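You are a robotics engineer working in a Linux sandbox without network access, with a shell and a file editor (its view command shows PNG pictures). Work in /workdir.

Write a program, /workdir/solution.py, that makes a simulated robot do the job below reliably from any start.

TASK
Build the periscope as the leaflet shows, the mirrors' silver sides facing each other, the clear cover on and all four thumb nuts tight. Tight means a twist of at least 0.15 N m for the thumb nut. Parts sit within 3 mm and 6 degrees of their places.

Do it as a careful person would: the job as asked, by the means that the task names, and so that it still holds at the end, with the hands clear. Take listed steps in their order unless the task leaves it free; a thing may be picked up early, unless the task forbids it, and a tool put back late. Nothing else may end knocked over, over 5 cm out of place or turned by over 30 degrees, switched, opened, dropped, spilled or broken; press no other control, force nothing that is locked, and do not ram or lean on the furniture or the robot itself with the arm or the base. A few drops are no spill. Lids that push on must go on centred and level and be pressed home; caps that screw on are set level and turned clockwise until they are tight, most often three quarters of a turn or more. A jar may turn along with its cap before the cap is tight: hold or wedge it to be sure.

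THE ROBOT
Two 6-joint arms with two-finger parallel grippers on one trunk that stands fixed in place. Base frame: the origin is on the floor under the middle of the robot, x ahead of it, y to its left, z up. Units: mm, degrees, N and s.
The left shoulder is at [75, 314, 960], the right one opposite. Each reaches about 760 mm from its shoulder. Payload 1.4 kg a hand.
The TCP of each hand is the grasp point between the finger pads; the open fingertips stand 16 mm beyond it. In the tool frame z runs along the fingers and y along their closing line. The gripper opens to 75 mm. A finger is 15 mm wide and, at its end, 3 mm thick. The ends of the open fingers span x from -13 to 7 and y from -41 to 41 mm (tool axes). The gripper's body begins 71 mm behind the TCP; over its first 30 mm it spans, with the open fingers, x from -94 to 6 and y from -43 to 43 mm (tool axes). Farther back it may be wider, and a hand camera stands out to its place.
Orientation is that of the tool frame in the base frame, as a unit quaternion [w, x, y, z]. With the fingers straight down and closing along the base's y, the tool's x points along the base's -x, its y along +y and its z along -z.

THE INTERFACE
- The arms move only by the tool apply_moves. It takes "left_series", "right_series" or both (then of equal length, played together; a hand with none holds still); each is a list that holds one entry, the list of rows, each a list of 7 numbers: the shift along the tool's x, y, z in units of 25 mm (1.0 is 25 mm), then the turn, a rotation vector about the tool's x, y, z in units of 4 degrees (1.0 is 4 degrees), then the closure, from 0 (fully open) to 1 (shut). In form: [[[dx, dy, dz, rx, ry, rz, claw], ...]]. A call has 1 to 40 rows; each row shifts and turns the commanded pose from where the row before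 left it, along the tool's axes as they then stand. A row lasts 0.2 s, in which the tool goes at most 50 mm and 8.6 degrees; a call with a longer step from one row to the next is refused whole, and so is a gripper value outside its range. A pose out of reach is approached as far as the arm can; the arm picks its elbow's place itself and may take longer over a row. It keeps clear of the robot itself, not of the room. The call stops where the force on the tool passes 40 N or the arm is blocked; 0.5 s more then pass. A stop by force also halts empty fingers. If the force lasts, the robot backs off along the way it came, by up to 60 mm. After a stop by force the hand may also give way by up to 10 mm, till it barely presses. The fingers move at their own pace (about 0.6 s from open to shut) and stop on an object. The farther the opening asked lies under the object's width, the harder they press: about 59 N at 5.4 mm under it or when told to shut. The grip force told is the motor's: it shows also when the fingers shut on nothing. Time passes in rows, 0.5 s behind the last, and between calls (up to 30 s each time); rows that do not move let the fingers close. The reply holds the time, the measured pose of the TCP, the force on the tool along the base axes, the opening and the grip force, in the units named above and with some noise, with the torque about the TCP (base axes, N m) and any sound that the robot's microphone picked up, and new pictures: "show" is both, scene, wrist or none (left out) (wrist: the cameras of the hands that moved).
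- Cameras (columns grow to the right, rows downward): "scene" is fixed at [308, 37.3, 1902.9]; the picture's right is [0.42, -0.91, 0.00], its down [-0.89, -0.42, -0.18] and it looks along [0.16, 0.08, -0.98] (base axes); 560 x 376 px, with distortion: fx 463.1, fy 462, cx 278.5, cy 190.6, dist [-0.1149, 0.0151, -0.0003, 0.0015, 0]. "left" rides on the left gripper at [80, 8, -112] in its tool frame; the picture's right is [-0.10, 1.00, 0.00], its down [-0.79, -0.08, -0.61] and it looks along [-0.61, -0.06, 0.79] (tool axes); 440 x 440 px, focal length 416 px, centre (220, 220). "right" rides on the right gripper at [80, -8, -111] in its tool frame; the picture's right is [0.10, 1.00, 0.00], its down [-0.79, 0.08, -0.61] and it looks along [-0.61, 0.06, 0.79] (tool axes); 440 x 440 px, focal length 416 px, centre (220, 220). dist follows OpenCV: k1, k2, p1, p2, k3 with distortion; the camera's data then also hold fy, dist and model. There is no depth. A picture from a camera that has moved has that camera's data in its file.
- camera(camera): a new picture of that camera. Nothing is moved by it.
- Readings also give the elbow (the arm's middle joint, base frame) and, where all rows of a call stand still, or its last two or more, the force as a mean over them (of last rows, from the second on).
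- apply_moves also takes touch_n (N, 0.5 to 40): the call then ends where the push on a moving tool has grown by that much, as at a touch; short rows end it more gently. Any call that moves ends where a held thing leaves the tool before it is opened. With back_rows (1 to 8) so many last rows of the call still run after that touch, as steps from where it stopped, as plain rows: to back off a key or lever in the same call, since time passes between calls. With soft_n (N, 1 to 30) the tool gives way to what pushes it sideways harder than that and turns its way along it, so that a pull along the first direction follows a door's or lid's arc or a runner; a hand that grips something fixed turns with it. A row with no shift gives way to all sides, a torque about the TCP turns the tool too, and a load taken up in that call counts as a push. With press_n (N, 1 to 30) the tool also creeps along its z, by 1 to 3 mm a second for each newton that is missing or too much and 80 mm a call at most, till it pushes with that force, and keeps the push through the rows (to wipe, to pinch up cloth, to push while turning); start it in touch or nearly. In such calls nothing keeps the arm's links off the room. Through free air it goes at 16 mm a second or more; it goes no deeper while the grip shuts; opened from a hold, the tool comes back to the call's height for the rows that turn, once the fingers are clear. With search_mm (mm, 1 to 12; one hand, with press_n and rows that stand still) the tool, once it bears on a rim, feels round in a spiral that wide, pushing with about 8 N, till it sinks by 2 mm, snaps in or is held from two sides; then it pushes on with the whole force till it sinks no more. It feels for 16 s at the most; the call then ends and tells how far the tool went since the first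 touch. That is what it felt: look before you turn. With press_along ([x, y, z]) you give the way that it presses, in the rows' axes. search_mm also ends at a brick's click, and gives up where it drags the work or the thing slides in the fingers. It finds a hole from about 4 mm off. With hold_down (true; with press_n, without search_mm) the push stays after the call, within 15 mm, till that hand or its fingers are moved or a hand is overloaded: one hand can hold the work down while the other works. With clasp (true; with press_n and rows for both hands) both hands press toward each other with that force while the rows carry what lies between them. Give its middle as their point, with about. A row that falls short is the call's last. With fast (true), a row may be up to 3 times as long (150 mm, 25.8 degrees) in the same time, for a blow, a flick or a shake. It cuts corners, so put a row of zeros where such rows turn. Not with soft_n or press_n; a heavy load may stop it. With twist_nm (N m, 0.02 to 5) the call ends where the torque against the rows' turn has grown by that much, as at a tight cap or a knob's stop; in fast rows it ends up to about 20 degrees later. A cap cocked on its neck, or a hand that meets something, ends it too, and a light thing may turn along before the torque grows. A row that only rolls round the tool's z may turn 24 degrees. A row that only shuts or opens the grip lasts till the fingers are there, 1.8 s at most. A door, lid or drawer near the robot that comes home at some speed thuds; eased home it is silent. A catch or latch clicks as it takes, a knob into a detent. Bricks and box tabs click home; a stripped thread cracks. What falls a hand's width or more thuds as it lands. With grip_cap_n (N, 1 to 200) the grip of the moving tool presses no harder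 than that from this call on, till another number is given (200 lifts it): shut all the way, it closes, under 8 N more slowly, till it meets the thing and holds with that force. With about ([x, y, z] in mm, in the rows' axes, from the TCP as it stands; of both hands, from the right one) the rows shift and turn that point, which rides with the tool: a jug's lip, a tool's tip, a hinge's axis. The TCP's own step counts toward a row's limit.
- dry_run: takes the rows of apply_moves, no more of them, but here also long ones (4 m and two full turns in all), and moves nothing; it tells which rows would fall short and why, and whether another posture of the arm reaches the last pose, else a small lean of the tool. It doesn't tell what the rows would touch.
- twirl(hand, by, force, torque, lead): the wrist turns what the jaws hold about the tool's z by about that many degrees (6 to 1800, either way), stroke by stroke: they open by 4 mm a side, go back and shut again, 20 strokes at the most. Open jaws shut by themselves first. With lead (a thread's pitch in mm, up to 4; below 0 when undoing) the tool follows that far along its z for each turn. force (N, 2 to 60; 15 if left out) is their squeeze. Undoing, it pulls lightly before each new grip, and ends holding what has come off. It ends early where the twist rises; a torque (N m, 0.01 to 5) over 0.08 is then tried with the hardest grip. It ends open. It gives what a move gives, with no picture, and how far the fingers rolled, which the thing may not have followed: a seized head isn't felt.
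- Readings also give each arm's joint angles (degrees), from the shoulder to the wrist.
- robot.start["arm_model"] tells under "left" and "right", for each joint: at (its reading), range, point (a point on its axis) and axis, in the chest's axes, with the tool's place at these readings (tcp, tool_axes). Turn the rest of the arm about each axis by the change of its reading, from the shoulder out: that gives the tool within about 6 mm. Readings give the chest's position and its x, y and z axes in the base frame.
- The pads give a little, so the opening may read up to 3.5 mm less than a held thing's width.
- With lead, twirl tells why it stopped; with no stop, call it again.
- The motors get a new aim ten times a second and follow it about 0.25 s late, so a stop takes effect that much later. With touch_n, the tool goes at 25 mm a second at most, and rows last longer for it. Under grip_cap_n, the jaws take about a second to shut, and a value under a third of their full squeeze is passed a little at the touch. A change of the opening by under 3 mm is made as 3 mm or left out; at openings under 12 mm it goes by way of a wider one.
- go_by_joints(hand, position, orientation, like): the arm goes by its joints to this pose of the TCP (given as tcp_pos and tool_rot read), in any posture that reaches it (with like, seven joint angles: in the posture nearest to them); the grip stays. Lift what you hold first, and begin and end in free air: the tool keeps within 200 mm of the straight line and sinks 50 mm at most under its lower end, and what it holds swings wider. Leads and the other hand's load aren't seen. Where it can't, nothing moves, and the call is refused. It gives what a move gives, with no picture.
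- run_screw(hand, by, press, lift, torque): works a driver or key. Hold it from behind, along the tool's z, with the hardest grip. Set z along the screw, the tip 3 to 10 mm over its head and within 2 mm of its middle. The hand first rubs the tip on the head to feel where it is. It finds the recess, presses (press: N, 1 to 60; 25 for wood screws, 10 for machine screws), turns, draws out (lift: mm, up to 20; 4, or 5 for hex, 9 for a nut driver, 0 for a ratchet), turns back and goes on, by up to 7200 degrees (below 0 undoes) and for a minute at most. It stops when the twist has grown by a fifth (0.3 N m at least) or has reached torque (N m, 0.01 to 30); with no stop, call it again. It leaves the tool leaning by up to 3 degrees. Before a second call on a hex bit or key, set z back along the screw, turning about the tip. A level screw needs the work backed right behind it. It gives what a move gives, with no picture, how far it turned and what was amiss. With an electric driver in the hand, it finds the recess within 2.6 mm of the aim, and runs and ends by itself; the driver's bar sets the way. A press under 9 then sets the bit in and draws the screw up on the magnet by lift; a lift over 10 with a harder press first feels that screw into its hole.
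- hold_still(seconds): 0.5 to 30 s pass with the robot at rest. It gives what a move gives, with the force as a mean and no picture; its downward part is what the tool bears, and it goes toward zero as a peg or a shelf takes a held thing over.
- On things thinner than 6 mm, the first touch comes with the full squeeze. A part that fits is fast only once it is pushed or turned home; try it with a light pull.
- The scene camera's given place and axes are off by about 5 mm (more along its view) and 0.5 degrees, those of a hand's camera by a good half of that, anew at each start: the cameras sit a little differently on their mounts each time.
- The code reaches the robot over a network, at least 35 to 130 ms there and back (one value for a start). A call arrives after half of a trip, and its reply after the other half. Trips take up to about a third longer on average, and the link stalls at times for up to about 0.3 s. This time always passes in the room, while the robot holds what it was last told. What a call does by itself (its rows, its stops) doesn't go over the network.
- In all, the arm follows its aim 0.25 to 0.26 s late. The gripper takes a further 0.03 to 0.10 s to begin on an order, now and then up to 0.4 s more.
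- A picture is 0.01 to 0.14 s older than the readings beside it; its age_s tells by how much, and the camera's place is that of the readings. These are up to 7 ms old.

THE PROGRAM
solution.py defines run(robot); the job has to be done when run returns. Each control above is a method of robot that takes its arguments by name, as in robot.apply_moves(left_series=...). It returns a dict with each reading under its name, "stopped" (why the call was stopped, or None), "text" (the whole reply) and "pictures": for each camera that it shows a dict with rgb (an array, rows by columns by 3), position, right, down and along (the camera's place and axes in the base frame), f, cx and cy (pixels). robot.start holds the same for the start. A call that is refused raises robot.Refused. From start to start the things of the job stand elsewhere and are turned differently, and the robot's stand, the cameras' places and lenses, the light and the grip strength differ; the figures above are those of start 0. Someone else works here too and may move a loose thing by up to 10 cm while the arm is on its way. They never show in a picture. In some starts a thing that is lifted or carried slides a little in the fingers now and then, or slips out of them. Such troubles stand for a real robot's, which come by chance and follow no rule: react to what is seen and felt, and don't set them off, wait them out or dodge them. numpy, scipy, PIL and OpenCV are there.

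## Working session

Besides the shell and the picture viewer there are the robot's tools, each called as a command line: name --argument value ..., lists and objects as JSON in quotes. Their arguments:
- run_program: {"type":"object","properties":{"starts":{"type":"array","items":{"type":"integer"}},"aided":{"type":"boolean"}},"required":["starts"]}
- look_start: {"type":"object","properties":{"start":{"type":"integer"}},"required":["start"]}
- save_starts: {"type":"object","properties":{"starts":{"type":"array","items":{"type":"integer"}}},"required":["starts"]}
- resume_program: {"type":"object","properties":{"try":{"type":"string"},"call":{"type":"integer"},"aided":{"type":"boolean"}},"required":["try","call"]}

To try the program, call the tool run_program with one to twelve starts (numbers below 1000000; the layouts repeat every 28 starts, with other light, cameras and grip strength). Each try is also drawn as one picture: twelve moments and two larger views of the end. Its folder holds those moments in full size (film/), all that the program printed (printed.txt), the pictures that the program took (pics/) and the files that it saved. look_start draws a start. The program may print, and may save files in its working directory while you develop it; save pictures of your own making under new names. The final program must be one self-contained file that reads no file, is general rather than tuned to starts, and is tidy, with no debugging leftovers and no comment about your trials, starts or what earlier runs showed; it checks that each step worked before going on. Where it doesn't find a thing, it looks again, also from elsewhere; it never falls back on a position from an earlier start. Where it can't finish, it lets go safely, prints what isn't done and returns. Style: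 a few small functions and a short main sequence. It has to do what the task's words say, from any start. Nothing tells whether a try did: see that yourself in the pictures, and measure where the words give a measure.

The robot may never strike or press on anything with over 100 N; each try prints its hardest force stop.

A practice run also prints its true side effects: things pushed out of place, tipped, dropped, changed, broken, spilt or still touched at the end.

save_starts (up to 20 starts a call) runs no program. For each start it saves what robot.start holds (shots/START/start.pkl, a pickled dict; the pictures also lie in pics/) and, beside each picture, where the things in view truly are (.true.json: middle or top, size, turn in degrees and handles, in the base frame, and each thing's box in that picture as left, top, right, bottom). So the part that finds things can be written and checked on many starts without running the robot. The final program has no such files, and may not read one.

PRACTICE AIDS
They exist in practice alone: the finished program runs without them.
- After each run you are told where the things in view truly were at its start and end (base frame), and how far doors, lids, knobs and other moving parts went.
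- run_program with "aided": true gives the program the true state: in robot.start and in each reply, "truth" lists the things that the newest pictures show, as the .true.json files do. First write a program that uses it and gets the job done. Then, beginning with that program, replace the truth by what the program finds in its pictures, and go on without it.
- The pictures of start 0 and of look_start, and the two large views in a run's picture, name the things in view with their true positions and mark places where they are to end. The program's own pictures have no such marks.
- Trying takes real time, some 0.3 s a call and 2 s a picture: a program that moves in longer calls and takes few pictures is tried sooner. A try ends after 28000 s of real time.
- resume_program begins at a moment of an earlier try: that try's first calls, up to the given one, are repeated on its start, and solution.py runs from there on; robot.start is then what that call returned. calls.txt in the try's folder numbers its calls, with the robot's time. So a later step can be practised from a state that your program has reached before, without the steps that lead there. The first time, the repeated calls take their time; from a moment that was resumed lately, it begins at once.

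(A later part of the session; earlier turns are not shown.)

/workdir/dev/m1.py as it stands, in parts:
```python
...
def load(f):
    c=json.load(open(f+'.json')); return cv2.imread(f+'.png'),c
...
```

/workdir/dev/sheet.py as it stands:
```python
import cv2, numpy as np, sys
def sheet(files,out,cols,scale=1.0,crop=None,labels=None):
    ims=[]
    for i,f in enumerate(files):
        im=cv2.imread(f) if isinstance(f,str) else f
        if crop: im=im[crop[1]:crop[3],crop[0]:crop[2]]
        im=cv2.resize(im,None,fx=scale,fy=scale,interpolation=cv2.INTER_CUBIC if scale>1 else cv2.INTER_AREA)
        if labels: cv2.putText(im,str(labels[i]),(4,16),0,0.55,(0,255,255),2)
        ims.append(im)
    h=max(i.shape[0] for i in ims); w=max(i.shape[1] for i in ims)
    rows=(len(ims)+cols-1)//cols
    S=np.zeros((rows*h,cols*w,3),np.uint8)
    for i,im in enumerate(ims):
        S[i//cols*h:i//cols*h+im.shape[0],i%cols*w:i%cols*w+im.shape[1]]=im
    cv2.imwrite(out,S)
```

View /workdir/v/a.png

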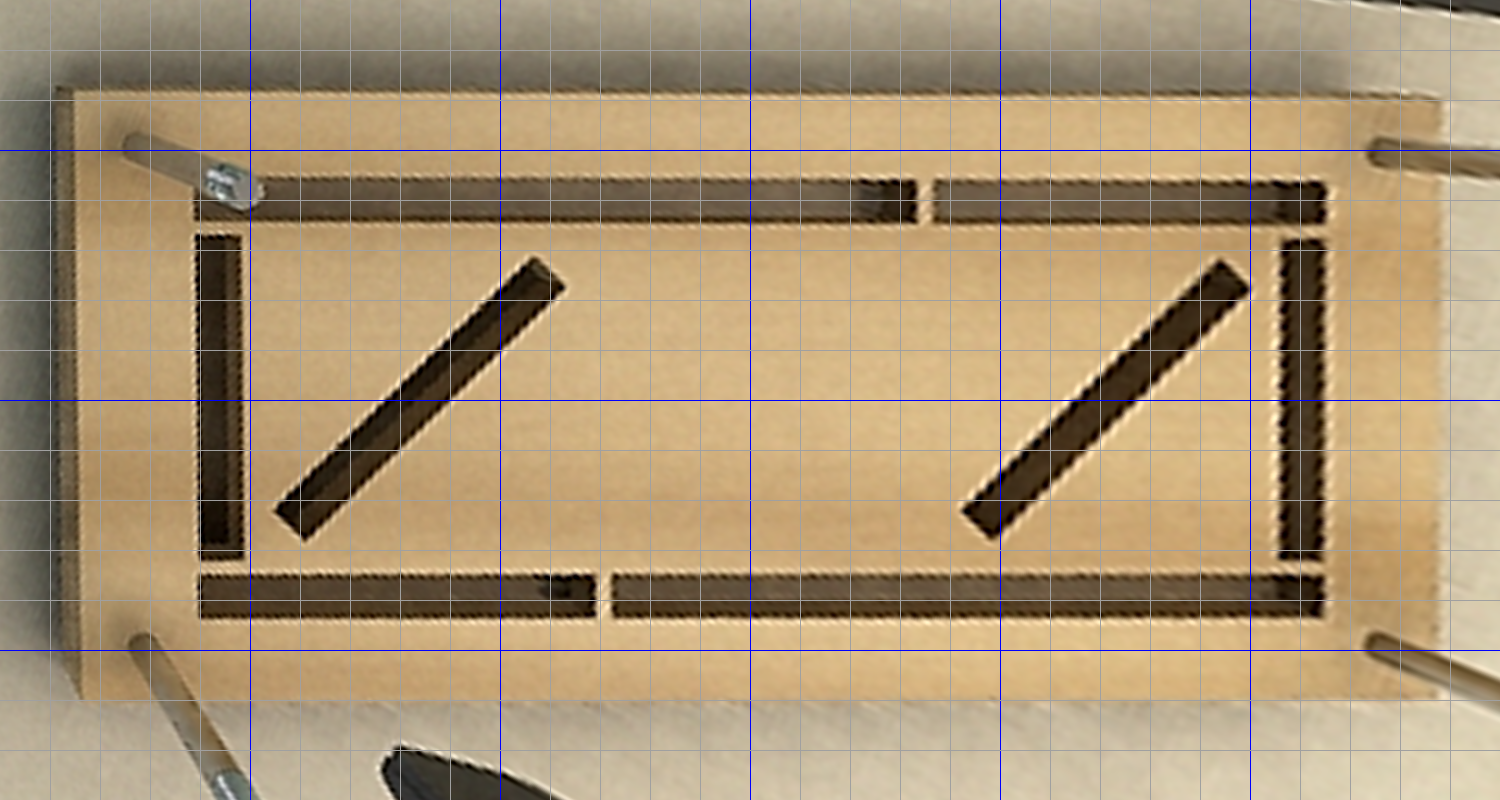

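```bash
cd /workdir; cat > dev/k1.py <<'E'
import pickle,numpy as np
from scipy.spatial.transform import Rotation as Rot
np.set_printoptions(precision=2,suppress=True,linewidth=200)
def Rq(q): return Rot.from_quat([q[1],q[2],q[3],q[0]]).as_matrix()
def fk(m,q):
    R=np.eye(3);p=np.zeros(3)
    for a,pt,at,qq in zip(m['axis'],m['point'],m['at'],q):
        a=np.array(a);pt=np.array(pt)
        if not a.any(): continue
        Rj=Rot.from_rotvec(a/np.linalg.norm(a)*(qq-at),degrees=True).as_matrix()
        p=p+R@(pt-Rj@pt);R=R@Rj
    return R@np.array(m['tool_axes']).T,R@m['tcp']+p+[0,0,960]
s=pickle.load(open('shots/0/start.pkl','rb'))
L=pickle.load(open('runs/004_start0/log.pkl','rb'))
for r in L[26:]:
    for sd in ['left','right']:
        if sd not in r['pictures']: continue
        R,p=fk(s['arm_model'][sd],r[sd+'_joint angles'])
        print(sd,p-r[sd+'_tcp_pos'],Rot.from_matrix(R@Rq(r[sd+'_tool_rot']).T).as_rotvec(degrees=True))
for n in range(0,28,5):
    s=pickle.load(open(f'shots/{n}/start.pkl','rb'))
    for sd in ['left','right']:
        R,p=fk(s['arm_model'][sd],[0,0,0,90,0,90,0])
        c=s['pictures'][sd];Rt=Rq(s[sd+'_tool_rot'])
        print(n,sd,p,Rot.from_matrix(R).as_rotvec(degrees=True),Rt.T@(c['position']-s[sd+'_tcp_pos']),Rot.from_matrix(Rt.T@np.c_[c['right'],c['down'],c['along']]).as_rotvec(degrees=True))
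print(L[-1]['truth'][:2])
print(L[29]['text'])
E
python3 dev/k1.py
python3 -c "
import sys,glob; sys.path.insert(0,'dev')
from sheet import *
f=[f'shots/{i}/pics/000_{s}.png' for s in ['left','right'] for i in (1,2,3,5,10,14)]
sheet([cv2.imread(x)[::-1,::-1].copy() for x in f],'v/a.png',6,0.7,labels=[x[6:8] for x in f])
"
```

```text
left [ 0.19  0.14 -0.31] [ 0.01  0.04 -0.02]
left [-0.06  0.18 -0.16] [ 0.03 -0.03  0.04]
left [ 0.3  -0.08  0.36] [ 0.05 -0.04  0.02]
left [-0.05 -0.23 -0.1 ] [-0.07  0.01 -0.08]
left [-0.29 -0.27  0.18] [ 0.08 -0.01 -0.06]
left [ 0.14  0.15 -0.08] [-0.03  0.02  0.12]
left [0.41 0.26 0.06] [-0.01  0.    0.05]
left [0.07 0.   0.4 ] [-0.03 -0.03  0.01]
left [-0.37 -0.26 -0.06] [ 0.04  0.01 -0.15]
right [ 0.25 -0.01  0.22] [-0.06 -0.01 -0.04]
right [-0.31 -0.21 -0.4 ] [-0.07  0.11  0.05]
right [-0.33 -0.16 -0.18] [-0.04  0.09 -0.17]
right [0.13 0.46 0.19] [-0.01 -0.05  0.09]
right [-0.    0.35 -0.3 ] [-0.01 -0.07  0.04]
right [-0.04 -0.14 -0.11] [0.06 0.05 0.03]
0 left [ 565.3   299.93 1240.05] [ 0. 90. -0.] [  80.86    7.99 -112.44] [-28.37 -31.35  91.84]
0 right [ 565.28 -300.04 1240.  ] [ 0.   90.   -0.01] [  80.54   -7.59 -110.79] [-30.61 -27.62  81.12]
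5 left [ 565.37  300.03 1240.03] [ 0. 90.  0.] [  80.7     9.08 -112.51] [-28.4  -31.52  91.73]
5 right [ 565.32 -300.   1240.03] [-0. 90. -0.] [  79.55   -6.74 -110.88] [-30.53 -27.73  81.03]
10 left [ 565.41  300.09 1239.93] [-0.01 90.01  0.01] [  79.78    8.1  -112.37] [-28.47 -31.45  91.68]
10 right [ 565.23 -299.97 1239.95] [-0. 90.  0.] [  79.66   -8.21 -111.19] [-30.62 -27.81  81.06]
15 left [ 565.33  299.99 1240.03] [ 0.01 90.   -0.01] [  80.57    8.72 -112.44] [-28.41 -31.44  91.85]
15 right [ 565.33 -299.97 1240.06] [ 0.   89.99  0.  ] [  79.62   -6.98 -110.84] [-30.52 -27.91  81.08]
20 left [ 565.29  300.01 1240.1 ] [ 0. 90. -0.] [  81.02    7.82 -112.22] [-28.53 -31.37  91.76]
20 right [ 565.27 -300.01 1239.94] [ 0. 90. -0.] [  80.21   -7.71 -110.91] [-30.65 -27.65  81.16]
25 left [ 565.35  299.95 1240.02] [ 0.   89.99 -0.  ] [  80.86    7.49 -112.45] [-28.51 -31.35  91.83]
25 right [ 565.35 -300.03 1239.97] [-0.01 90.01 -0.  ] [  80.37   -7.33 -111.13] [-30.58 -27.77  81.21]
[{'name': 'grooved periscope board', 'centre': [558.0, 157.0, 782.0], 'size': [262.0, 120.0, 83.0], 'yaw': -163.0, 'tilt': 0, 'foot_top_z': [740.0, 823.0]}, {'name': 'long wall', 'centre': [653.0, 388.0, 776.0], 'size': [137.0, 8.0, 58.0], 'yaw': -90.0, 'tilt': 0, 'foot_top_z': [747.0, 805.0]}]
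time_s: 25.2
left_tcp_pos: [425.0, 402.5, 945.9]
left_tool_rot: [-0.055, 0.002, 0.998, 0.0]
left_force: [-4.9, -0.8, -1.2]
left_wrist_torque: [-0.02, -0.04, -0.02]
left_opening: 75.0
left_grasp_force: 0.0
left_joint angles: [-13.5, 41.7, 0.0, 56.9, 87.5, 91.5, -13.6]
left_elbow: [249.9, 346.0, 1156.9]
left hand out of reach, approached as far as the arm can: row 2 (row 2: joint 4 at its end (1 is at the shoulder); short by 31.0 mm and 7.0 degrees)
right_tcp_pos: [288.8, -420.6, 978.4]
right_tool_rot: [0.001, 0.003, 1.0, -0.005]
right_force: [0.1, -0.3, -0.2]
right_wrist_torque: [0.05, 0.01, 0.02]
right_opening: 75.0
right_grasp_force: 0.1
right_joint angles: [-23.7, 5.4, 0.0, 99.2, 75.0, 90.4, -23.4]
right_elbow: [101.0, -317.8, 1223.1]
left joints allow a turn about the tool's z of: [100.0, -130.0]
chest position: [-0.1, 0.2, 960.2]
chest axes: [[1.0, 0.0, 0.0], [0.0, 1.0, 0.0], [0.0, 0.0, 1.0]]
```

View /workdir/v/a.png

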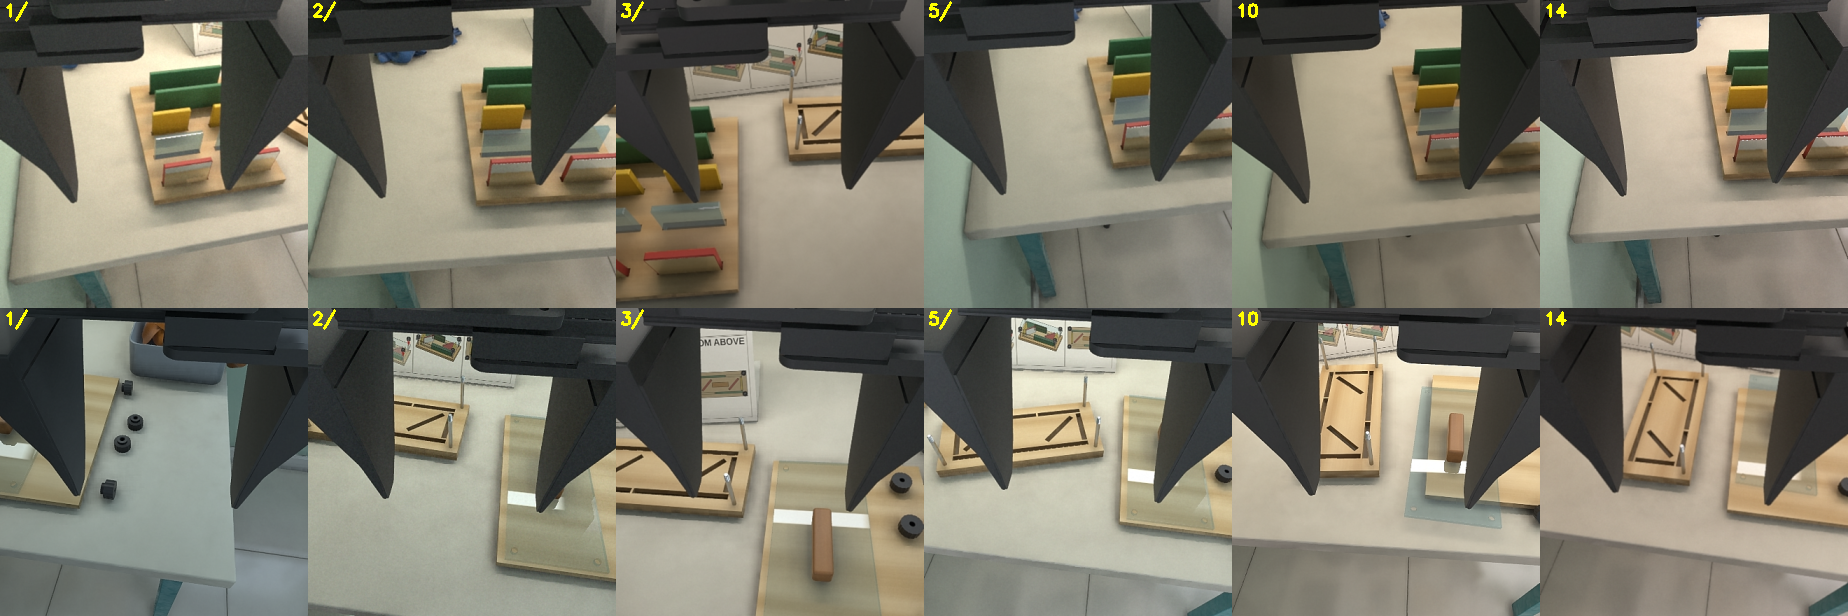

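```bash
cd /workdir; cat > dev/core.py <<'E'
import numpy as np, cv2, pickle
from scipy.spatial.transform import Rotation as Rot
from scipy.ndimage import map_coordinates
np.set_printoptions(precision=2,suppress=True,linewidth=200)
def pose(p=(0,0,0),R=np.eye(3)):
    T=np.eye(4);T[:3,:3]=R;T[:3,3]=p;return T
def turn(x=0,y=0,z=0): return pose(R=cv2.Rodrigues(np.radians([x,y,z]).astype(float))[0])
def shift(x=0,y=0,z=0): return pose((x,y,z))
inv=np.linalg.inv
def apply(T,P): return np.asarray(P)@T[:3,:3].T+T[:3,3]
def twist(T): return np.r_[T[:3,3],Rot.from_matrix(T[:3,:3]).as_rotvec(degrees=True)]
def untwist(v): return shift(*v[:3])@turn(*v[3:])
def Rq(q): return Rot.from_quat([q[1],q[2],q[3],q[0]]).as_matrix()
def down(yaw,tilt=0,roll=0): return turn(z=yaw)@turn(y=180-tilt)@turn(x=roll)
def read_pose(r,s): return pose(r[s+'_tcp_pos'],Rq(r[s+'_tool_rot']))
def cam_pose(c): return pose(c['position'],Rot.from_matrix(np.c_[c['right'],c['down'],c['along']]).as_matrix())
J=[0,1,3,4,5,6]
class Kin:
    def __init__(s,start,side):
        m=start['arm_model'][side]
        s.axis=np.array(m['axis'])[J];s.axis/=np.linalg.norm(s.axis,axis=1)[:,None]
        s.point=np.array(m['point'])[J]+[0,0,960];s.at=np.array(m['at'])[J];s.range=np.array(m['range'])[J]
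        s.tool=pose(np.add(m['tcp'],[0,0,960]),Rot.from_matrix(np.array(m['tool_axes']).T).as_matrix())
    def chain(s,q):
        T=np.eye(4);A=[];P=[];Ts=[]
        for a,p,d in zip(s.axis,s.point,q-s.at):
            A.append(T[:3,:3]@a);P.append(apply(T,p))
            R=turn(*(a*d));R[:3,3]=p-R[:3,:3]@p;T=T@R;Ts.append(T)
        return T@s.tool,np.array(A),np.array(P)
    def fk(s,q): return s.chain(q)[0]
    def jac(s,q):
        T,A,P=s.chain(q)
        return T,np.r_[np.radians(np.cross(A,T[:3,3]-P)).T,A.T]
    def ik(s,T,q=None,n=30):
        q=np.array([0,30,80,60,90,0.]) if q is None else q.copy()
        for i in range(n):
            F,Jm=s.jac(q)
            e=np.r_[T[:3,3]-F[:3,3],Rot.from_matrix(T[:3,:3]@F[:3,:3].T).as_rotvec(degrees=True)]
            if np.abs(e).max()<1e-3: break
            d=np.linalg.solve(Jm.T@Jm+1e-3*np.eye(6),Jm.T@e)
            q+=d*min(1,25/np.abs(d).max())
        return q,np.abs(e).max()
    def margin(s,T):
        q,e=s.ik(T)
        if e>0.1: return -e
        return min((q-s.range[:,0]).min(),(s.range[:,1]-q).min(),q[2]-20)
LOG=[]
class Arm:
    def __init__(s,robot,side):
        s.r=robot;s.side=side;s.kin=Kin(robot.start,side);s.read(robot.start);s.cmd=s.T.copy();s.claw=0
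        s.mount=inv(s.T)@cam_pose(robot.start['pictures'][side]) if side in robot.start['pictures'] else None
    def read(s,r):
        s.last=r;s.T=read_pose(r,s.side);s.q=np.array(r[s.side+'_joint angles'])[J];s.F=np.array(r[s.side+'_force'])
    def rows(s,A,T,step,rstep=8):
        rv=twist(inv(A)@T)[3:];d=T[:3,3]-A[:3,3]
        n=int(max(1,np.ceil(np.linalg.norm(d)/step),np.ceil(np.linalg.norm(rv)/rstep)))
        return [[*((A@turn(*(rv*i/n)))[:3,:3].T@d/n/25),*(rv/n/4),s.claw] for i in range(n)]
    def go(s,*Ts,step=40,rstep=8,show='none',still=0,tag='',**kw):
        rows=[];A=s.cmd
        for T in Ts: rows+=s.rows(A,T,step,rstep);A=T
        rows+=[[0]*6+[s.claw]]*still
        while rows:
            part,rows=rows[:40],rows[40:]
            r=s.r.apply_moves(**{s.side+'_series':[[[float(v) for v in x] for x in part]]},show=show if not rows else 'none',**kw)
            if r['stopped']: break
        s.cmd=T;s.read(r);r['cmd']=T;r['tag']=tag;r['side']=s.side
        extra=[l for l in r['text'].split('\n') if not l.startswith(('left_','right_','time_s','chest','left joints allow','right joints allow'))]
        print(tag,s.side[0],'t',r['time_s'],'cmd',T[:3,3].round(1),'err',(s.T[:3,3]-T[:3,3]).round(1),twist(s.T@inv(T))[3:].round(1),r['stopped'],'F',s.F,'M',r[s.side+'_wrist_torque'],'open',r[s.side+'_opening'],r[s.side+'_grasp_force'],extra or '')
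        if r['stopped'] or 'out of reach' in r['text']: s.cmd=s.T.copy()
        LOG.append(r)
        return r
    def grip(s,opening,**kw):
        s.claw=float(np.clip(1-opening/75,0,1));return s.go(s.cmd,**kw)
    def call(s,name,**kw):
        r=getattr(s.r,name)(**kw);s.read(r);r['side']=s.side;LOG.append(r)
        print(name,kw,s.T[:3,3],r['stopped'],r[s.side+'_force'],r[s.side+'_wrist_torque'],r[s.side+'_opening'],[l for l in r['text'].split('\n') if not l.startswith(('left_','right_','time_s','chest','left joints allow','right joints allow'))])
        return r
    def view_pose(s,target,dist,R):
        C=R@s.mount
        return shift(*(np.array(target)-C[:3,3]-C[:3,2]*dist))@R
def truth(r,name): return [t for t in r['truth'] if name in t['name']]
def dump(robot): pickle.dump([robot.start]+LOG,open('log.pkl','wb'))
E
cat > solution.py <<'E'
import sys; sys.path.insert(0,'/workdir/dev')
from core import *
def run(robot):
    rng=np.random.default_rng(1)
    b=np.array(truth(robot.start,'grooved')[0]['centre']);b[2]=757
    k=np.array(truth(robot.start,'rack')[0]['centre'])
    L=Arm(robot,'left');R=Arm(robot,'right')
    R.go(shift(300,-400,980)@down(0))
    for A,sg in((L,1),(R,-1)):
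        poses=[]
        while len(poses)<(22 if sg>0 else 16):
            tg=b+[*rng.uniform(-40,40,2),0] if sg<0 or len(poses)<17 else k+[*rng.uniform(-40,40,2),0]
            T=A.view_pose(tg,rng.uniform(240,370),down(rng.uniform(-130,130),rng.uniform(-20,25),rng.uniform(-12,12)))
            if T[2,3]>860 and A.kin.margin(T)>5 and T[0,3]>280 and T[0,3]<620: poses.append(T)
        poses.sort(key=lambda T:A.kin.ik(T)[0][5])
        for T in poses:
            A.go(T,show='wrist',still=1)
        A.go(shift(300,400*sg,980)@down(0),show='wrist',still=1)
        for o in (40,20,8,0):
            A.grip(o); A.go(A.cmd,show='wrist')
        A.grip(75)
    dump(robot)
E
```

```text
(no output)
```

run_program --starts '[12,7,23]' --aided true

```text
start 12: the program ran to its end; ended at 89 s after 59 calls; force stops 0; side effects: none; picture: runs/005_start12/film.png
truly, at the start (base frame, mm): grooved periscope board middle [479.0, 23.0, 782.0], turned -72.0 degrees; long wall middle [553.0, 338.0, 776.0], turned -90.0 degrees; long wall middle [501.0, 338.0, 776.0], turned -90.0 degrees; end wall middle [449.0, 390.0, 776.0], turned -90.0 degrees; end wall middle [449.0, 286.0, 776.0], turned -90.0 degrees; window pane middle [397.0, 390.0, 776.0], turned -90.0 degrees; window pane middle [397.0, 286.0, 776.0], turned -90.0 degrees; red-backed mirror middle [345.0, 390.0, 776.0], turned -90.0 degrees; red-backed mirror middle [345.0, 286.0, 776.0], turned -90.0 degrees; periscope cover middle [466.0, -205.0, 768.0], turned 0.0 degrees; thumb nut middle [354.0, -312.0, 761.0], turned -90.0 degrees; thumb nut middle [418.0, -312.0, 761.0], turned -90.0 degrees; thumb nut middle [565.0, -364.0, 753.0], turned -6.0 degrees; thumb nut middle [365.0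, -413.0, 749.0], turned -77.0 degrees; wall rack middle [449.0, 338.0, 748.0], turned -90.0 degrees; cover board middle [450.0, -242.0, 746.0], turned -90.0 degrees
truly, at the end (base frame, mm): grooved periscope board middle [479.0, 23.0, 782.0], turned -72.0 degrees; long wall middle [553.0, 338.0, 776.0], turned -90.0 degrees; long wall middle [501.0, 338.0, 776.0], turned -90.0 degrees; end wall middle [449.0, 390.0, 776.0], turned -90.0 degrees; end wall middle [449.0, 286.0, 776.0], turned -90.0 degrees; window pane middle [397.0, 390.0, 776.0], turned -90.0 degrees; window pane middle [397.0, 286.0, 776.0], turned -90.0 degrees; red-backed mirror middle [345.0, 390.0, 776.0], turned -90.0 degrees; red-backed mirror middle [345.0, 286.0, 776.0], turned -90.0 degrees; periscope cover middle [466.0, -205.0, 768.0], turned 0.0 degrees; thumb nut middle [354.0, -312.0, 761.0], turned -90.0 degrees; thumb nut middle [418.0, -312.0, 761.0], turned -90.0 degrees; thumb nut middle [565.0, -364.0, 753.0], turned -6.0 degrees; thumb nut middle [365.0, -413.0, 749.0], turned -77.0 degrees; wall rack middle [449.0, 338.0, 748.0], turned -90.0 degrees; cover board middle [450.0, -242.0, 746.0], turned -90.0 degrees
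 0.0 
 r t 66.6 cmd [374.5 -53.7 882.8] err [-1.1 -0.7 -1.1] [0.2 0.5 0.4] None F [2.8 2.3 0. ] M [0.02, 0.02, 0.02] open 75.0 0.1 
 r t 68.0 cmd [369.1  22.7 860.1] err [-1.7 -1.   1.5] [0.1 0.6 0.2] None F [-3.3 -2.6  0.7] M [0.01, 0.05, -0.02] open 75.0 0.1 
 r t 69.1 cmd [372.8  53.3 866.2] err [ 0.9 -1.7  0.6] [-0.1 -0.3  0.2] None F [-3.7 -3.6 -0.5] M [-0.02, -0.01, -0.01] open 75.0 0.1 
 r t 70.3 cmd [328.6  42.9 876.5] err [-0.8 -0.5 -1.1] [0.2 0.5 0.3] None F [2.3 2.7 0.2] M [-0.01, 0.02, -0.01] open 75.0 0.0 
 r t 71.6 cmd [336.  101.1 874.1] err [-1.4  0.4  0.7] [0.4 0.4 0.5] None F [-4.3 -7.  -2. ] M [0.07, 0.01, 0.02] open 75.0 0.1 
 r t 73.0 cmd [359.7  44.5 927.4] err [-1.2 -1.5 -1.2] [-0.4  0.   0.1] None F [3.9 4.  1.3] M [-0.04, 0.02, 0.0] open 75.0 0.1 
 r t 74.1 cmd [372.1  88.8 905.2] err [-0.9 -0.8  1. ] [0.3 0.3 0.3] None F [-5.  -6.5 -2.1] M [0.01, -0.01, 0.01] open 75.0 0.0 
 r t 75.3 cmd [340.6 113.5 882.4] err [-1.4 -0.8  1.6] [0.3 0.3 0.5] None F [-4.1 -5.3 -0.9] M [0.01, 0.01, 0.06] open 75.0 0.0 
 r t 77.1 cmd [429.8  53.  865.5] err [-1.1 -1.9 -0.7] [-0.5  0.3  0.1] None F [ 3.7  4.5 -0.2] M [-0.07, 0.0, 0.02] open 75.0 0.0 
 r t 80.5 cmd [ 300. -400.  980.] err [ 0.4  0.1 -0.1] [ 0.1 -0.1 -0.1] None F [-1.5  0.5 -0.8] M [0.01, -0.01, -0.05] open 75.0 0.0 
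 r t 81.4 cmd [ 300. -400.  980.] err [ 0.2 -0.4  0.3] [ 0.1 -0.1 -0.2] None F [-0.4  1.1 -1. ] M [-0.01, 0.0, -0.03] open 40.0 0.1 
 r t 82.2 cmd [ 300. -400.  980.] err [ 0.2 -0.4  0.3] [ 0.1 -0.1 -0.2] None F [-0.3  0.8 -1.5] M [-0.01, -0.02, -0.01] open 40.0 0.2 
 r t 83.2 cmd [ 300. -400.  980.] err [-0.1  0.   0.1] [ 0.1 -0.1 -0.2] None F [ 2.3 -1.4  1.3] M [0.0, 0.0, 0.0] open 20.0 0.1 
 r t 84.0 cmd [ 300. -400.  980.] err [-0.1  0.   0.1] [ 0.1 -0.1 -0.2] None F [ 1.8 -0.6  1.2] M [0.02, -0.02, 0.0] open 20.0 0.1 
 r t 84.9 cmd [ 300. -400.  980.] err [-0.2 -0.7  0.2] [-0.1  0.  -0.2] None F [ 1.1  0.  -0.5] M [-0.01, 0.0, -0.01] open 8.0 0.1 
 r t 85.7 cmd [ 300. -400.  980.] err [-0.2 -0.7  0.2] [-0.1  0.  -0.2] None F [ 0.4 -0.2 -0.3] M [-0.02, -0.02, -0.01] open 8.0 0.1 
 r t 86.9 cmd [ 300. -400.  980.] err [-0.2 -0.6  0.2] [-0.1  0.  -0.2] None F [-0.4  0.  -0.3] M [0.02, -0.01, -0.02] open 0.0 40.6 
 r t 87.6 cmd [ 300. -400.  980.] err [-0.2 -0.6  0.2] [-0.1  0.  -0.2] None F [-0.6  0.4 -0.3] M [-0.03, 0.0, -0.01] open 0.0 41.3 
 r t 88.8 cmd [ 300. -400.  980.] err [ 0.  -0.3  0.2] [-0.1  0.  -0.1] None F [0.4 0.7 0.1] M [0.02, 0.01, -0.02] open 75.0 0.0

start 7: the program ran to its end; ended at 88 s after 59 calls; force stops 0; side effects: none; picture: runs/005_start7/film.png
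truly, at the start (base frame, mm): grooved periscope board middle [503.0, 10.0, 782.0], turned 96.0 degrees; long wall middle [553.0, 288.0, 776.0], turned -90.0 degrees; long wall middle [501.0, 288.0, 776.0], turned -90.0 degrees; end wall middle [449.0, 340.0, 776.0], turned -90.0 degrees; end wall middle [449.0, 236.0, 776.0], turned -90.0 degrees; window pane middle [397.0, 340.0, 776.0], turned -90.0 degrees; window pane middle [397.0, 236.0, 776.0], turned -90.0 degrees; red-backed mirror middle [345.0, 340.0, 776.0], turned -90.0 degrees; red-backed mirror middle [345.0, 236.0, 776.0], turned -90.0 degrees; periscope cover middle [421.0, -241.0, 768.0], turned 6.0 degrees; thumb nut middle [428.0, -395.0, 749.0], turned -129.0 degrees; thumb nut middle [418.0, -346.0, 761.0], turned -143.0 degrees; thumb nut middle [360.0, -357.0, 761.0], turned -173.0 degrees; thumb nut middle [323.0, -414.0, 753.0], turned 8.0 degrees; cover board middle [425.0, -277.0, 746.0], turned -84.0 degrees; wall rack middle [449.0, 288.0, 748.0], turned -90.0 degrees
truly, at the end (base frame, mm): grooved periscope board middle [503.0, 10.0, 782.0], turned 96.0 degrees; long wall middle [553.0, 288.0, 776.0], turned -90.0 degrees; long wall middle [501.0, 288.0, 776.0], turned -90.0 degrees; end wall middle [449.0, 340.0, 776.0], turned -90.0 degrees; end wall middle [449.0, 236.0, 776.0], turned -90.0 degrees; window pane middle [397.0, 340.0, 776.0], turned -90.0 degrees; window pane middle [397.0, 236.0, 776.0], turned -90.0 degrees; red-backed mirror middle [345.0, 340.0, 776.0], turned -90.0 degrees; red-backed mirror middle [345.0, 236.0, 776.0], turned -90.0 degrees; periscope cover middle [421.0, -241.0, 768.0], turned 6.0 degrees; thumb nut middle [428.0, -395.0, 749.0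], turned -129.0 degrees; thumb nut middle [418.0, -346.0, 761.0], turned -143.0 degrees; thumb nut middle [360.0, -357.0, 761.0], turned -173.0 degrees; thumb nut middle [323.0, -414.0, 753.0], turned 8.0 degrees; cover board middle [425.0, -277.0, 746.0], turned -84.0 degrees; wall rack middle [449.0, 288.0, 748.0], turned -90.0 degrees
.1 0.0 
 r t 65.9 cmd [367.4 -14.6 860.5] err [ 0.1 -0.5  2.4] [0.4 0.4 0.4] None F [-0.3  0.3  0.5] M [0.0, 0.04, 0.03] open 75.1 0.0 
 r t 67.3 cmd [392.6   9.4 860.6] err [-1.5 -1.2 -0.8] [-0.3 -0.   0.6] None F [ 2.   2.8 -1.4] M [-0.03, 0.0, 0.05] open 75.1 0.0 
 r t 68.4 cmd [396.3  40.1 866.8] err [0.1 0.3 1. ] [ 0.  -0.7  0.4] None F [-3.9 -4.1 -0.4] M [0.0, -0.07, 0.0] open 75.1 0.1 
 r t 69.8 cmd [381.   -3.2 910.5] err [ 0.5 -0.7 -1. ] [-0.2 -0.2  0.3] None F [-4.2 -2.5 -0.8] M [-0.05, -0.07, 0.05] open 75.1 0.1 
 r t 71.3 cmd [359.4  88.  874.6] err [-1.3  0.6  0. ] [0.4 0.2 0.5] None F [-4.7 -6.5 -0.9] M [0.02, 0.08, 0.04] open 75.1 0.0 
 r t 72.7 cmd [383.1  31.4 928. ] err [-0.3  1.6 -0.3] [-0.4 -0.1  0.5] None F [3.1 2.6 0.1] M [-0.01, -0.01, -0.01] open 75.1 0.0 
 r t 74.1 cmd [364.  100.7 882.9] err [-1.1  1.8  1.6] [0.4 0.4 0.2] None F [-4.2 -5.3 -0.5] M [0.02, 0.02, 0.04] open 75.1 0.1 
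 r t 75.8 cmd [458.8  73.4 918.6] err [-2.2 -1.3 -1.7] [-0.3 -0.   0.3] None F [-0.7 -0.5 -0.9] M [-0.04, 0.01, 0.04] open 75.1 0.1 
 r t 77.0 cmd [453.4  40.2 866.1] err [-1.1 -0.5 -1.3] [-0.1  0.2  0.5] None F [-1.8 -1.9 -0.3] M [0.03, -0.01, 0.03] open 75.1 0.0 
 r t 80.2 cmd [ 300. -400.  980.] err [ 1.2 -0.2  0.8] [-0.  -0.1  0.1] None F [ 2.4 -0.1  0.5] M [-0.03, 0.0, -0.01] open 75.1 0.1 
 r t 81.3 cmd [ 300. -400.  980.] err [ 1.4 -0.2  1.3] [-0.  -0.2  0.1] None F [-1.8 -0.6 -1.6] M [0.01, -0.01, 0.0] open 40.1 0.0 
 r t 82.1 cmd [ 300. -400.  980.] err [ 1.  -0.3  1. ] [ 0.  -0.1  0. ] None F [ 2.8 -1.2  1.5] M [0.01, 0.0, 0.02] open 40.1 0.0 
 r t 83.0 cmd [ 300. -400.  980.] err [ 0.9 -0.6  1.2] [ 0.1 -0.1  0. ] None F [-1.2  0.7 -1.1] M [0.01, -0.03, 0.0] open 20.1 0.1 
 r t 83.8 cmd [ 300. -400.  980.] err [ 0.9 -0.6  1.2] [ 0.  -0.1  0. ] None F [-1.   1.4 -1.3] M [0.02, -0.06, 0.01] open 20.1 0.1 
 r t 84.8 cmd [ 300. -400.  980.] err [ 1.  -0.6  1.1] [ 0.  -0.1  0. ] None F [ 0.  -0.4 -0.8] M [0.01, -0.01, 0.01] open 8.2 0.1 
 r t 85.5 cmd [ 300. -400.  980.] err [ 1.  -0.6  1.1] [ 0.  -0.1  0. ] None F [-0.3  0.4  0.6] M [-0.04, -0.04, -0.02] open 8.2 0.2 
 r t 86.5 cmd [ 300. -400.  980.] err [ 0.4 -0.6  0.9] [0.1 0.  0. ] None F [ 1.5 -0.8  1.7] M [0.03, -0.02, 0.01] open 0.0 38.8 
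 r t 87.2 cmd [ 300. -400.  980.] err [ 0.4 -0.6  0.9] [0.1 0.  0. ] None F [ 3.  -1.   1.2] M [0.01, -0.01, -0.04] open 0.0 39.5 
 r t 88.4 cmd [ 300. -400.  980.] err [ 0.5 -0.5  1.2] [0.1 0.  0. ] None F [-0.1  0.1 -0.3] M [0.0, 0.0, 0.0] open 75.1 0.0

start 23: the program ran to its end; ended at 90 s after 59 calls; force stops 0; side effects: none; picture: runs/005_start23/film.png
truly, at the start (base frame, mm): grooved periscope board middle [494.0, 48.0, 782.0], turned 105.0 degrees; long wall middle [603.0, 338.0, 776.0], turned -90.0 degrees; long wall middle [551.0, 338.0, 776.0], turned -90.0 degrees; end wall middle [499.0, 390.0, 776.0], turned -90.0 degrees; end wall middle [499.0, 286.0, 776.0], turned -90.0 degrees; window pane middle [447.0, 390.0, 776.0], turned -90.0 degrees; window pane middle [447.0, 286.0, 776.0], turned -90.0 degrees; red-backed mirror middle [395.0, 390.0, 776.0], turned -90.0 degrees; red-backed mirror middle [395.0, 286.0, 776.0], turned -90.0 degrees; periscope cover middle [500.0, -206.0, 768.0], turned 0.0 degrees; thumb nut middle [373.0, -361.0, 749.0], turned 131.0 degrees; thumb nut middle [438.0, -332.0, 761.0], turned 153.0 degrees; thumb nut middle [500.0, -366.0, 753.0], turned 3.0 degrees; thumb nut middle [577.0, -304.0, 761.0], turned 46.0 degrees; wall rack middle [499.0, 338.0, 748.0], turned -90.0 degrees; cover board middle [500.0, -242.0, 746.0], turned -90.0 degrees
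truly, at the end (base frame, mm): grooved periscope board middle [494.0, 48.0, 782.0], turned 105.0 degrees; long wall middle [603.0, 338.0, 776.0], turned -90.0 degrees; long wall middle [551.0, 338.0, 776.0], turned -90.0 degrees; end wall middle [499.0, 390.0, 776.0], turned -90.0 degrees; end wall middle [499.0, 286.0, 776.0], turned -90.0 degrees; window pane middle [447.0, 390.0, 776.0], turned -90.0 degrees; window pane middle [447.0, 286.0, 776.0], turned -90.0 degrees; red-backed mirror middle [395.0, 390.0, 776.0], turned -90.0 degrees; red-backed mirror middle [395.0, 286.0, 776.0], turned -90.0 degrees; periscope cover middle [500.0, -206.0, 768.0], turned 0.0 degrees; thumb nut middle [373.0, -361.0, 749.0], turned 131.0 degrees; thumb nut middle [438.0, -332.0, 761.0], turned 153.0 degrees; thumb nut middle [500.0, -366.0, 753.0], turned 3.0 degrees; thumb nut middle [577.0, -304.0, 761.0], turned 46.0 degrees; wall rack middle [499.0, 338.0, 748.0], turned -90.0 degrees; cover board middle [500.0, -242.0, 746.0], turned -90.0 degrees
0, -0.02] open 75.0 0.1 
 r t 66.9 cmd [406.2 -19.7 919.4] err [ 0.8 -1.   1.7] [-0.2 -0.5  0.4] None F [-4.8 -4.7 -1.1] M [0.0, -0.09, 0.04] open 75.0 0.0 
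 r t 68.1 cmd [390.  -29.4 882.9] err [-1.1 -1.2 -0.4] [0.1 0.4 0.2] None F [5.3 2.8 0.9] M [0.04, 0.01, 0.06] open 75.0 0.1 
 r t 69.3 cmd [359.4  23.1 860.2] err [-1.1 -0.2  0.8] [0.1 0.2 0.2] None F [-2.3 -2.5  0.2] M [0.01, 0.01, 0.06] open 75.0 0.0 
 r t 70.8 cmd [384.4  46.9 860.3] err [ 0.5 -1.4 -1.4] [-0.4  0.2  0.4] None F [-1.  -0.4 -0.9] M [0.01, 0.01, 0.06] open 75.0 0.1 
 r t 72.0 cmd [388.1  77.5 866.4] err [ 0.1 -0.7  0.1] [ 0.1 -0.2  0.2] None F [-5.  -4.8  0.5] M [0.03, -0.03, 0.06] open 75.0 0.1 
 r t 73.5 cmd [372.5  34.2 909.9] err [-0.5 -2.3 -1.2] [-0.4  0.2  0.2] None F [4.8 3.9 1.4] M [-0.01, -0.04, 0.01] open 75.0 0.1 
 r t 74.9 cmd [343.8  67.1 876.7] err [-0.8 -0.3 -1. ] [-0.1  0.6  0.2] None F [ 3.5  4.7 -0.3] M [-0.01, 0.06, 0.03] open 75.0 0.0 
 r t 76.2 cmd [374.7  68.6 927.5] err [ 0.8  0.1 -2.3] [-0.2  0.1  0.5] None F [-0.5 -1.1 -1. ] M [-0.01, -0.04, 0.03] open 75.0 0.0 
 r t 78.0 cmd [449.8 110.6 917.9] err [ 1.2 -0.4  1.4] [ 0.1 -0.3  0.4] None F [-6.3 -4.7 -1.3] M [-0.03, -0.04, 0.01] open 75.0 0.1 
 r t 81.6 cmd [ 300. -400.  980.] err [3.1 0.1 0.7] [ 0.2  0.  -0.3] None F [ 2.6 -1.2  0.5] M [-0.03, -0.02, -0.03] open 75.0 0.1 
 r t 82.7 cmd [ 300. -400.  980.] err [2.7 0.8 0.3] [ 0.   0.1 -0.1] None F [-0.4 -0.2 -1. ] M [0.04, -0.03, -0.01] open 39.9 0.0 
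 r t 83.5 cmd [ 300. -400.  980.] err [2.7 0.8 0.4] [-0.1  0.1 -0.1] None F [-0.7 -0.6 -0.8] M [0.03, -0.02, -0.03] open 39.9 0.1 
 r t 84.5 cmd [ 300. -400.  980.] err [2.5 0.2 0.8] [ 0.   0.1 -0.3] None F [-0.3  0.2 -0.3] M [-0.02, -0.03, 0.0] open 19.9 0.0 
 r t 85.4 cmd [ 300. -400.  980.] err [2.5 0.2 0.8] [ 0.   0.1 -0.3] None F [-0.6 -0.5 -1.2] M [0.01, -0.01, 0.01] open 19.9 0.0 
 r t 86.2 cmd [ 300. -400.  980.] err [2.7 0.3 0.7] [0.  0.1 0. ] None F [ 0.9 -0.1  0.5] M [0.0, -0.01, 0.0] open 8.0 0.1 
 r t 87.0 cmd [ 300. -400.  980.] err [2.7 0.3 0.7] [0.  0.1 0. ] None F [0.3 0.4 0.1] M [0.05, 0.0, -0.01] open 8.0 0.1 
 r t 87.9 cmd [ 300. -400.  980.] err [2.3 0.2 1. ] [ 0.   0.1 -0.1] None F [ 1.2 -0.3  0.2] M [-0.02, -0.01, -0.02] open 0.0 45.1 
 r t 88.7 cmd [ 300. -400.  980.] err [2.3 0.2 0.9] [ 0.   0.1 -0.1] None F [ 0.5 -0.1  0. ] M [0.02, 0.03, -0.01] open 0.0 45.2 
 r t 90.0 cmd [ 300. -400.  980.] err [2.3 0.2 0.9] [ 0.   0.1 -0.1] None F [ 0.5  0.  -0.1] M [-0.04, 0.0, 0.05] open 75.0 0.0
```

```bash
cd /workdir; cat > dev/vis.py <<'E'
from core import *
def project(c,P):
    P=np.asarray(P); z=np.maximum(P[...,2:],1)
    return P[...,:2]/z*c['f']+[c['cx']-.5,c['cy']-.5]
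def sample(img,uv):
    uv=np.asarray(uv,np.float32);sh=uv.shape[:-1]
    flat=uv.reshape(-1,2);n=len(flat);m=-(-n//1024)*1024
    buf=np.zeros((m,2),np.float32);buf[:n]=flat
    o=cv2.remap(img,buf.reshape(-1,1024,2),None,cv2.INTER_LINEAR,borderValue=(np.nan,)*4)
    return o.reshape(m,-1)[:n].reshape(sh+img.shape[2:])
def grooves(g):
    w,ll,le,lp,lm,yl,xl,xp,xe,xm,am=g
    h=[(-xl,yl,0,ll),(xp,yl,0,lp),(xe,0,90,le),(xm,0,am,lm)]
    return [(s*x,s*y,a,l,w) for x,y,a,l in h for s in(1,-1)]
G0=[9,138,64,76,71,39,40,71,104,66,45]
def rect_edges(x,y,a,l,w,z=0,n=None,sp=4):
    T=shift(x,y,z)@turn(z=a);P=[];N=[]
    nl,nw=n or (int(l/sp),max(2,int(w/sp)))
    for s in(1,-1):
        for u in np.linspace(-1,1,nl): P.append([u*(l/2-2),s*w/2,0]);N.append([0,s,0])
        for u in np.linspace(-1,1,nw): P.append([s*l/2,u*(w/2-2.5),0]);N.append([s,0,0])
    N=np.array(N)@T[:3,:3].T
    return apply(T,P),N,np.cross(N,[0,0,1])
def board_edges(g=G0):
    E=[rect_edges(*r,n=(int(r0[3]/4),2)) for r,r0 in zip(grooves(g),grooves(G0))]
    return [np.concatenate(x) for x in zip(*E)]
def normals(c,T,P,N,D):
    uv=project(c,apply(T,P));t=project(c,apply(T,P+D*.5))-uv;o=project(c,apply(T,P+N*.5))-uv
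    n=np.c_[-t[:,1],t[:,0]];n/=np.linalg.norm(n,axis=1)[:,None]+1e-9
    n*=np.where((n*o).sum(1)<0,-1,1)[:,None]
    return uv,n
def seek(img,uv,n,reach,thr):
    s=np.arange(-reach-1,reach+1.01,.5)
    t=np.c_[-n[:,1],n[:,0]]
    v=sum(sample(img,uv[:,None]+n[:,None]*s[:,None]+t[:,None]*k) for k in(-1,0,1))/3
    g=np.nan_to_num(v[:,2:]-v[:,:-2]);s=s[1:-1]
    i=np.argmax((g*np.exp(-.5*(s/(reach))**2))[:,1:-1],1)+1;k=np.arange(len(g))
    a,b,d=g[k,i-1],g[k,i],g[k,i+1]
    off=s[i]+.5*np.clip((a-d)/np.minimum(2*(a-2*b+d),-1e-6),-.5,.5)
    return off,(b>thr)&(b>=a)&(b>=d)
def gripper_mask(rgb):
    v=cv2.GaussianBlur(rgb,(0,0),1).max(2)
    m=(v<85).astype(np.uint8)
    m=cv2.morphologyEx(m,cv2.MORPH_OPEN,np.ones((15,15),np.uint8))
    return cv2.dilate(m,np.ones((9,9),np.uint8))>0
def grey(c):
    g=c['rgb'].astype(np.float32)@np.float32([.5,.4,.1])
    g[gripper_mask(c['rgb'])]=np.nan
    return g
def refine(c,img,T,E,reaches=(8,5,3,2,2),prior=(30,30,30,6,6,6)):
    P,N,D=E;T0=T
    for reach in reaches:
        uv,n=normals(c,T,P,N,D);off,ok=seek(img,uv,n,reach,12)
        if ok.sum()<20: return T,0,9,None
        tg=(uv+n*off[:,None])[ok];nn=n[ok]
        for it in range(4):
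            res=lambda X:((project(c,apply(X,P[ok]))-tg)*nn).sum(1)
            r=res(T);Jm=np.array([(res(T@untwist(d*.01))-r)/.01 for d in np.eye(6)]).T
            w=1/(1+(r/(reach/4))**2)/.3**2;W=np.diag(1/np.square(prior,dtype=float))
            H=Jm.T@(Jm*w[:,None])+W
            T=T@untwist(-np.linalg.solve(H,Jm.T@(w*r)+W@twist(inv(T0)@T)))
    r=res(T)
    return T,(np.abs(r)<1).sum(),np.median(np.abs(r)),(ok,tg,nn,H)
def draw(c,T,P,s=2,im=None,col=(0,255,0)):
    if im is None: im=cv2.resize(c['rgb'][:,:,::-1],None,fx=s,fy=s,interpolation=cv2.INTER_CUBIC)
    for u in project(c,apply(T,P)):
        if np.abs(u).max()<2000: cv2.circle(im,tuple(np.round((u+.5)*s-.5).astype(int)),1,col,-1)
    return im
E
cat > dev/m2.py <<'E'
import sys;sys.path.insert(0,'dev')
from vis import *
from sheet import sheet
E=board_edges();out=[];ims=[]
rng=np.random.default_rng(0)
for st in(12,7,23):
    L=pickle.load(open(f'runs/005_start{st}/log.pkl','rb'));b=truth(L[0],'grooved')[0]
    B=shift(*b['centre'][:2],757)@turn(z=b['yaw'])
    for i,r in enumerate(L[1:]):
        if not r['pictures'] or r['cmd'][2,3]==980: continue
        c=r['pictures'][r['side']];img=grey(c);T=inv(cam_pose(c))@B
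        bl=cv2.GaussianBlur(np.nan_to_num(img,nan=150),(0,0),2)-cv2.GaussianBlur(np.nan_to_num(img,nan=150),(0,0),8)
        Pm=(E[0]-E[1]*4.5)[::3]
        cand=[]
        for rz in np.arange(-7,7.1,2):
          for dz in(-15,0,15):
            X=turn(z=rz)@shift(z=dz)@T;uv=project(c,apply(X,Pm))
            d=np.stack(np.meshgrid(np.arange(-60,61,3),np.arange(-60,61,3)),-1).reshape(-1,2)
            sc=np.nan_to_num(sample(bl,uv[None]+d[:,None])).mean(1);k=sc.argmin()
            cand.append((sc[k],turn(x=-np.degrees(d[k,1]/c['f']),y=np.degrees(d[k,0]/c['f']))@X))
        cand.sort(key=lambda x:x[0])
        best=max((refine(c,img,X,E) for _,X in cand[:4]),key=lambda x:x[1])
        if best[1]>130: out.append((st,r,B,best))
        Tt=B@inv(best[0])@inv(inv(read_pose(r,r['side']))@cam_pose(c));Tr=read_pose(r,r['side'])
        if st==12: print(st,i,r['side'][0],best[1],round(best[2],2),Tt[:3,3]-Tr[:3,3],twist(Tt@inv(Tr))[3:],np.array(r[r['side']+'_joint angles'])[J])
        if st==12 and i%4==0: ims.append(draw(c,best[0],E[0],1)[::-1,::-1].copy())
sheet(ims[:8],'v/a.png',4)
pickle.dump(out,open('dev/fits.pkl','wb'));print(len(out))
E
python3 dev/m2.py
```

```text
12 1 l 29 0.09 [-32.97  41.61  48.38] [-2.28 -8.72  9.1 ] [ -8.5  24.4  96.2  56.3  97.2 -97.4]
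12 2 l 65 0.11 [ -26.48 -195.11 -103.3 ] [-23.82  10.62   9.34] [-27.1  40.3  71.1  75.3  81.8 -87.8]
12 3 l 331 0.36 [-9.23  0.19 -2.3 ] [-2.45 -1.35  2.41] [ 40.4  47.3  55.   71.  108.4 -79.8]
12 4 l 79 0.26 [17.46 10.8  -0.62] [-10.35  14.78  -8.5 ] [-25.2  15.1 111.5  50.5  79.4 -71.4]
12 5 l 344 0.28 [-8.19 -0.99  0.14] [-2.04 -1.26  2.22] [ 23.2  21.   95.2  50.2  88.4 -61.7]
12 6 l 266 0.29 [-7.69 -0.73  0.58] [-1.72 -1.48  2.24] [ 18.1  23.3 101.8  39.8  84.3 -46.8]
12 7 l 332 0.33 [-6.62 -2.01 -1.12] [-0.88 -1.44  2.75] [ 23.5  42.5  64.7  77.5  80.  -34.5]
12 8 l 256 0.35 [-8.57 -3.39 -0.35] [-1.93 -1.22  2.1 ] [ 23.1  23.3 103.8  37.   87.  -31.1]
12 9 l 307 0.32 [-8.97 -4.59 -3.44] [-1.46 -1.96  2.82] [ 35.3  53.6  52.6  79.9  89.7 -13.2]
12 10 l 278 0.3 [-8.87 -5.51 -2.59] [-1.84 -1.57  2.63] [31.7 29.4 84.4 60.6 96.2 -9.7]
12 11 l 293 0.36 [-8.69 -5.49 -1.22] [-1.73 -1.59  2.38] [ 29.5  13.4 109.6  48.2  92.   -7.1]
12 12 l 284 0.33 [-7.86 -4.93 -2.49] [-1.58 -1.74  2.83] [29.9 31.6 80.3 67.2 92.9 -5.2]
12 13 l 213 0.35 [-6.7  -8.27 -1.75] [-1.13 -1.23  2.81] [36.6 35.2 78.4 66.2 88.3 36.2]
12 14 l 245 0.36 [-6.7  -7.43 -1.78] [-1.36 -1.12  2.65] [38.5 29.3 83.6 61.  87.6 40.6]
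12 15 l 224 0.32 [-7.45 -8.17 -2.47] [-1.52 -1.23  2.55] [41.8 37.8 76.3 63.7 90.3 47.2]
12 16 l 0 9 [  0.91 -23.18  -7.03] [-11.73  -1.26   2.63] [-3.2 28.2 94.4 60.6 85.1 51. ]
12 17 l 219 0.3 [-5.34 -7.5  -0.65] [-0.63 -1.    2.61] [33.8 35.6 74.7 68.7 73.6 53.5]
12 18 l 233 0.35 [-4.97 -7.87 -1.73] [-1.36 -1.15  2.51] [39.7 39.1 74.7 62.8 86.  73.8]
12 19 l 249 0.33 [-7.82 -9.38 -3.12] [-2.29 -0.98  2.33] [ 50.8  40.9  71.6  60.7 105.   76.6]
12 20 l 38 0.1 [-2.07 -9.68  0.09] [-1.53 -2.98  2.47] [ 32.8  24.2 101.   66.7 108.2  95. ]
12 21 l 286 0.39 [-3.55 -7.06 -0.81] [-2.06 -1.09  2.44] [ 44.6  50.6  51.1  71.5 100.3 110.6]
12 22 l 321 0.36 [-1.63 -4.57  1.41] [-1.51 -0.75  2.4 ] [ 36.8  31.5  80.8  56.8  82.4 112.7]
12 33 r 343 0.16 [-5.29 -2.96  3.34] [-1.15 -1.65 -1.68] [  18.5   51.5   45.8   72.3   83.6 -100.3]
12 34 r 332 0.17 [-5.35  0.22  1.1 ] [-1.26 -1.55 -1.49] [ 19.8  35.9  81.9  56.7  73.2 -55. ]
12 35 r 342 0.17 [-6.71  5.14  1.25] [-0.41 -2.2  -1.26] [ 36.7  28.8  79.   68.7  98.1 -39.8]
12 36 r 315 0.16 [-7.08  4.83  1.11] [-0.52 -1.96 -1.4 ] [ 35.6  17.6 106.7  41.2  91.7 -31.2]
12 37 r 292 0.17 [-5.67  6.37  1.19] [-0.6  -1.91 -1.38] [ 35.3  34.4  81.6  51.4  89.7 -10.3]
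12 38 r 255 0.14 [-4.71  4.21  0.77] [-0.69 -1.77 -1.61] [ 28.9  20.6 104.   40.2  85.8  -8. ]
12 39 r 290 0.15 [-3.02  5.61 -0.08] [-0.98 -1.95 -1.48] [32.5 39.6 65.2 70.8 79.8  9. ]
12 40 r 284 0.15 [-2.35  5.85 -0.87] [-0.87 -1.97 -1.53] [33.2 35.3 80.7 59.5 84.  21.8]
12 41 r 284 0.16 [-1.91  8.22  0.16] [-0.18 -1.96 -1.31] [43.4 37.4 81.3 49.9 93.9 51. ]
12 42 r 205 0.17 [-0.23  7.46 -0.63] [-0.54 -2.01 -1.34] [43.6 51.1 56.7 67.7 88.9 52.9]
12 43 r 287 0.17 [-1.35  8.77 -1.75] [-0.17 -2.12 -1.12] [48.9 40.6 72.4 64.2 95.7 65. ]
12 44 r 248 0.13 [-1.8  10.64 -1.25] [ 0.25 -2.19 -1.09] [ 56.9  58.7  39.8  80.4 107.6  69.7]
12 45 r 346 0.17 [ 0.43  7.93 -1.51] [-0.54 -2.22 -1.5 ] [43.7 37.9 66.3 68.1 90.1 71.9]
12 46 r 325 0.17 [ 0.78  9.07 -1.28] [-0.26 -2.35 -1.3 ] [47.4 55.1 40.1 81.2 93.6 83.4]
12 47 r 325 0.16 [ 0.23  9.74 -0.83] [ 0.17 -2.3  -1.05] [ 55.4  54.8  45.   79.7 103.2 101.8]
12 48 r 288 0.16 [2.83 4.28 0.32] [-0.84 -2.   -1.39] [ 38.6  43.9  71.8  54.4  88.8 112.5]
100
```

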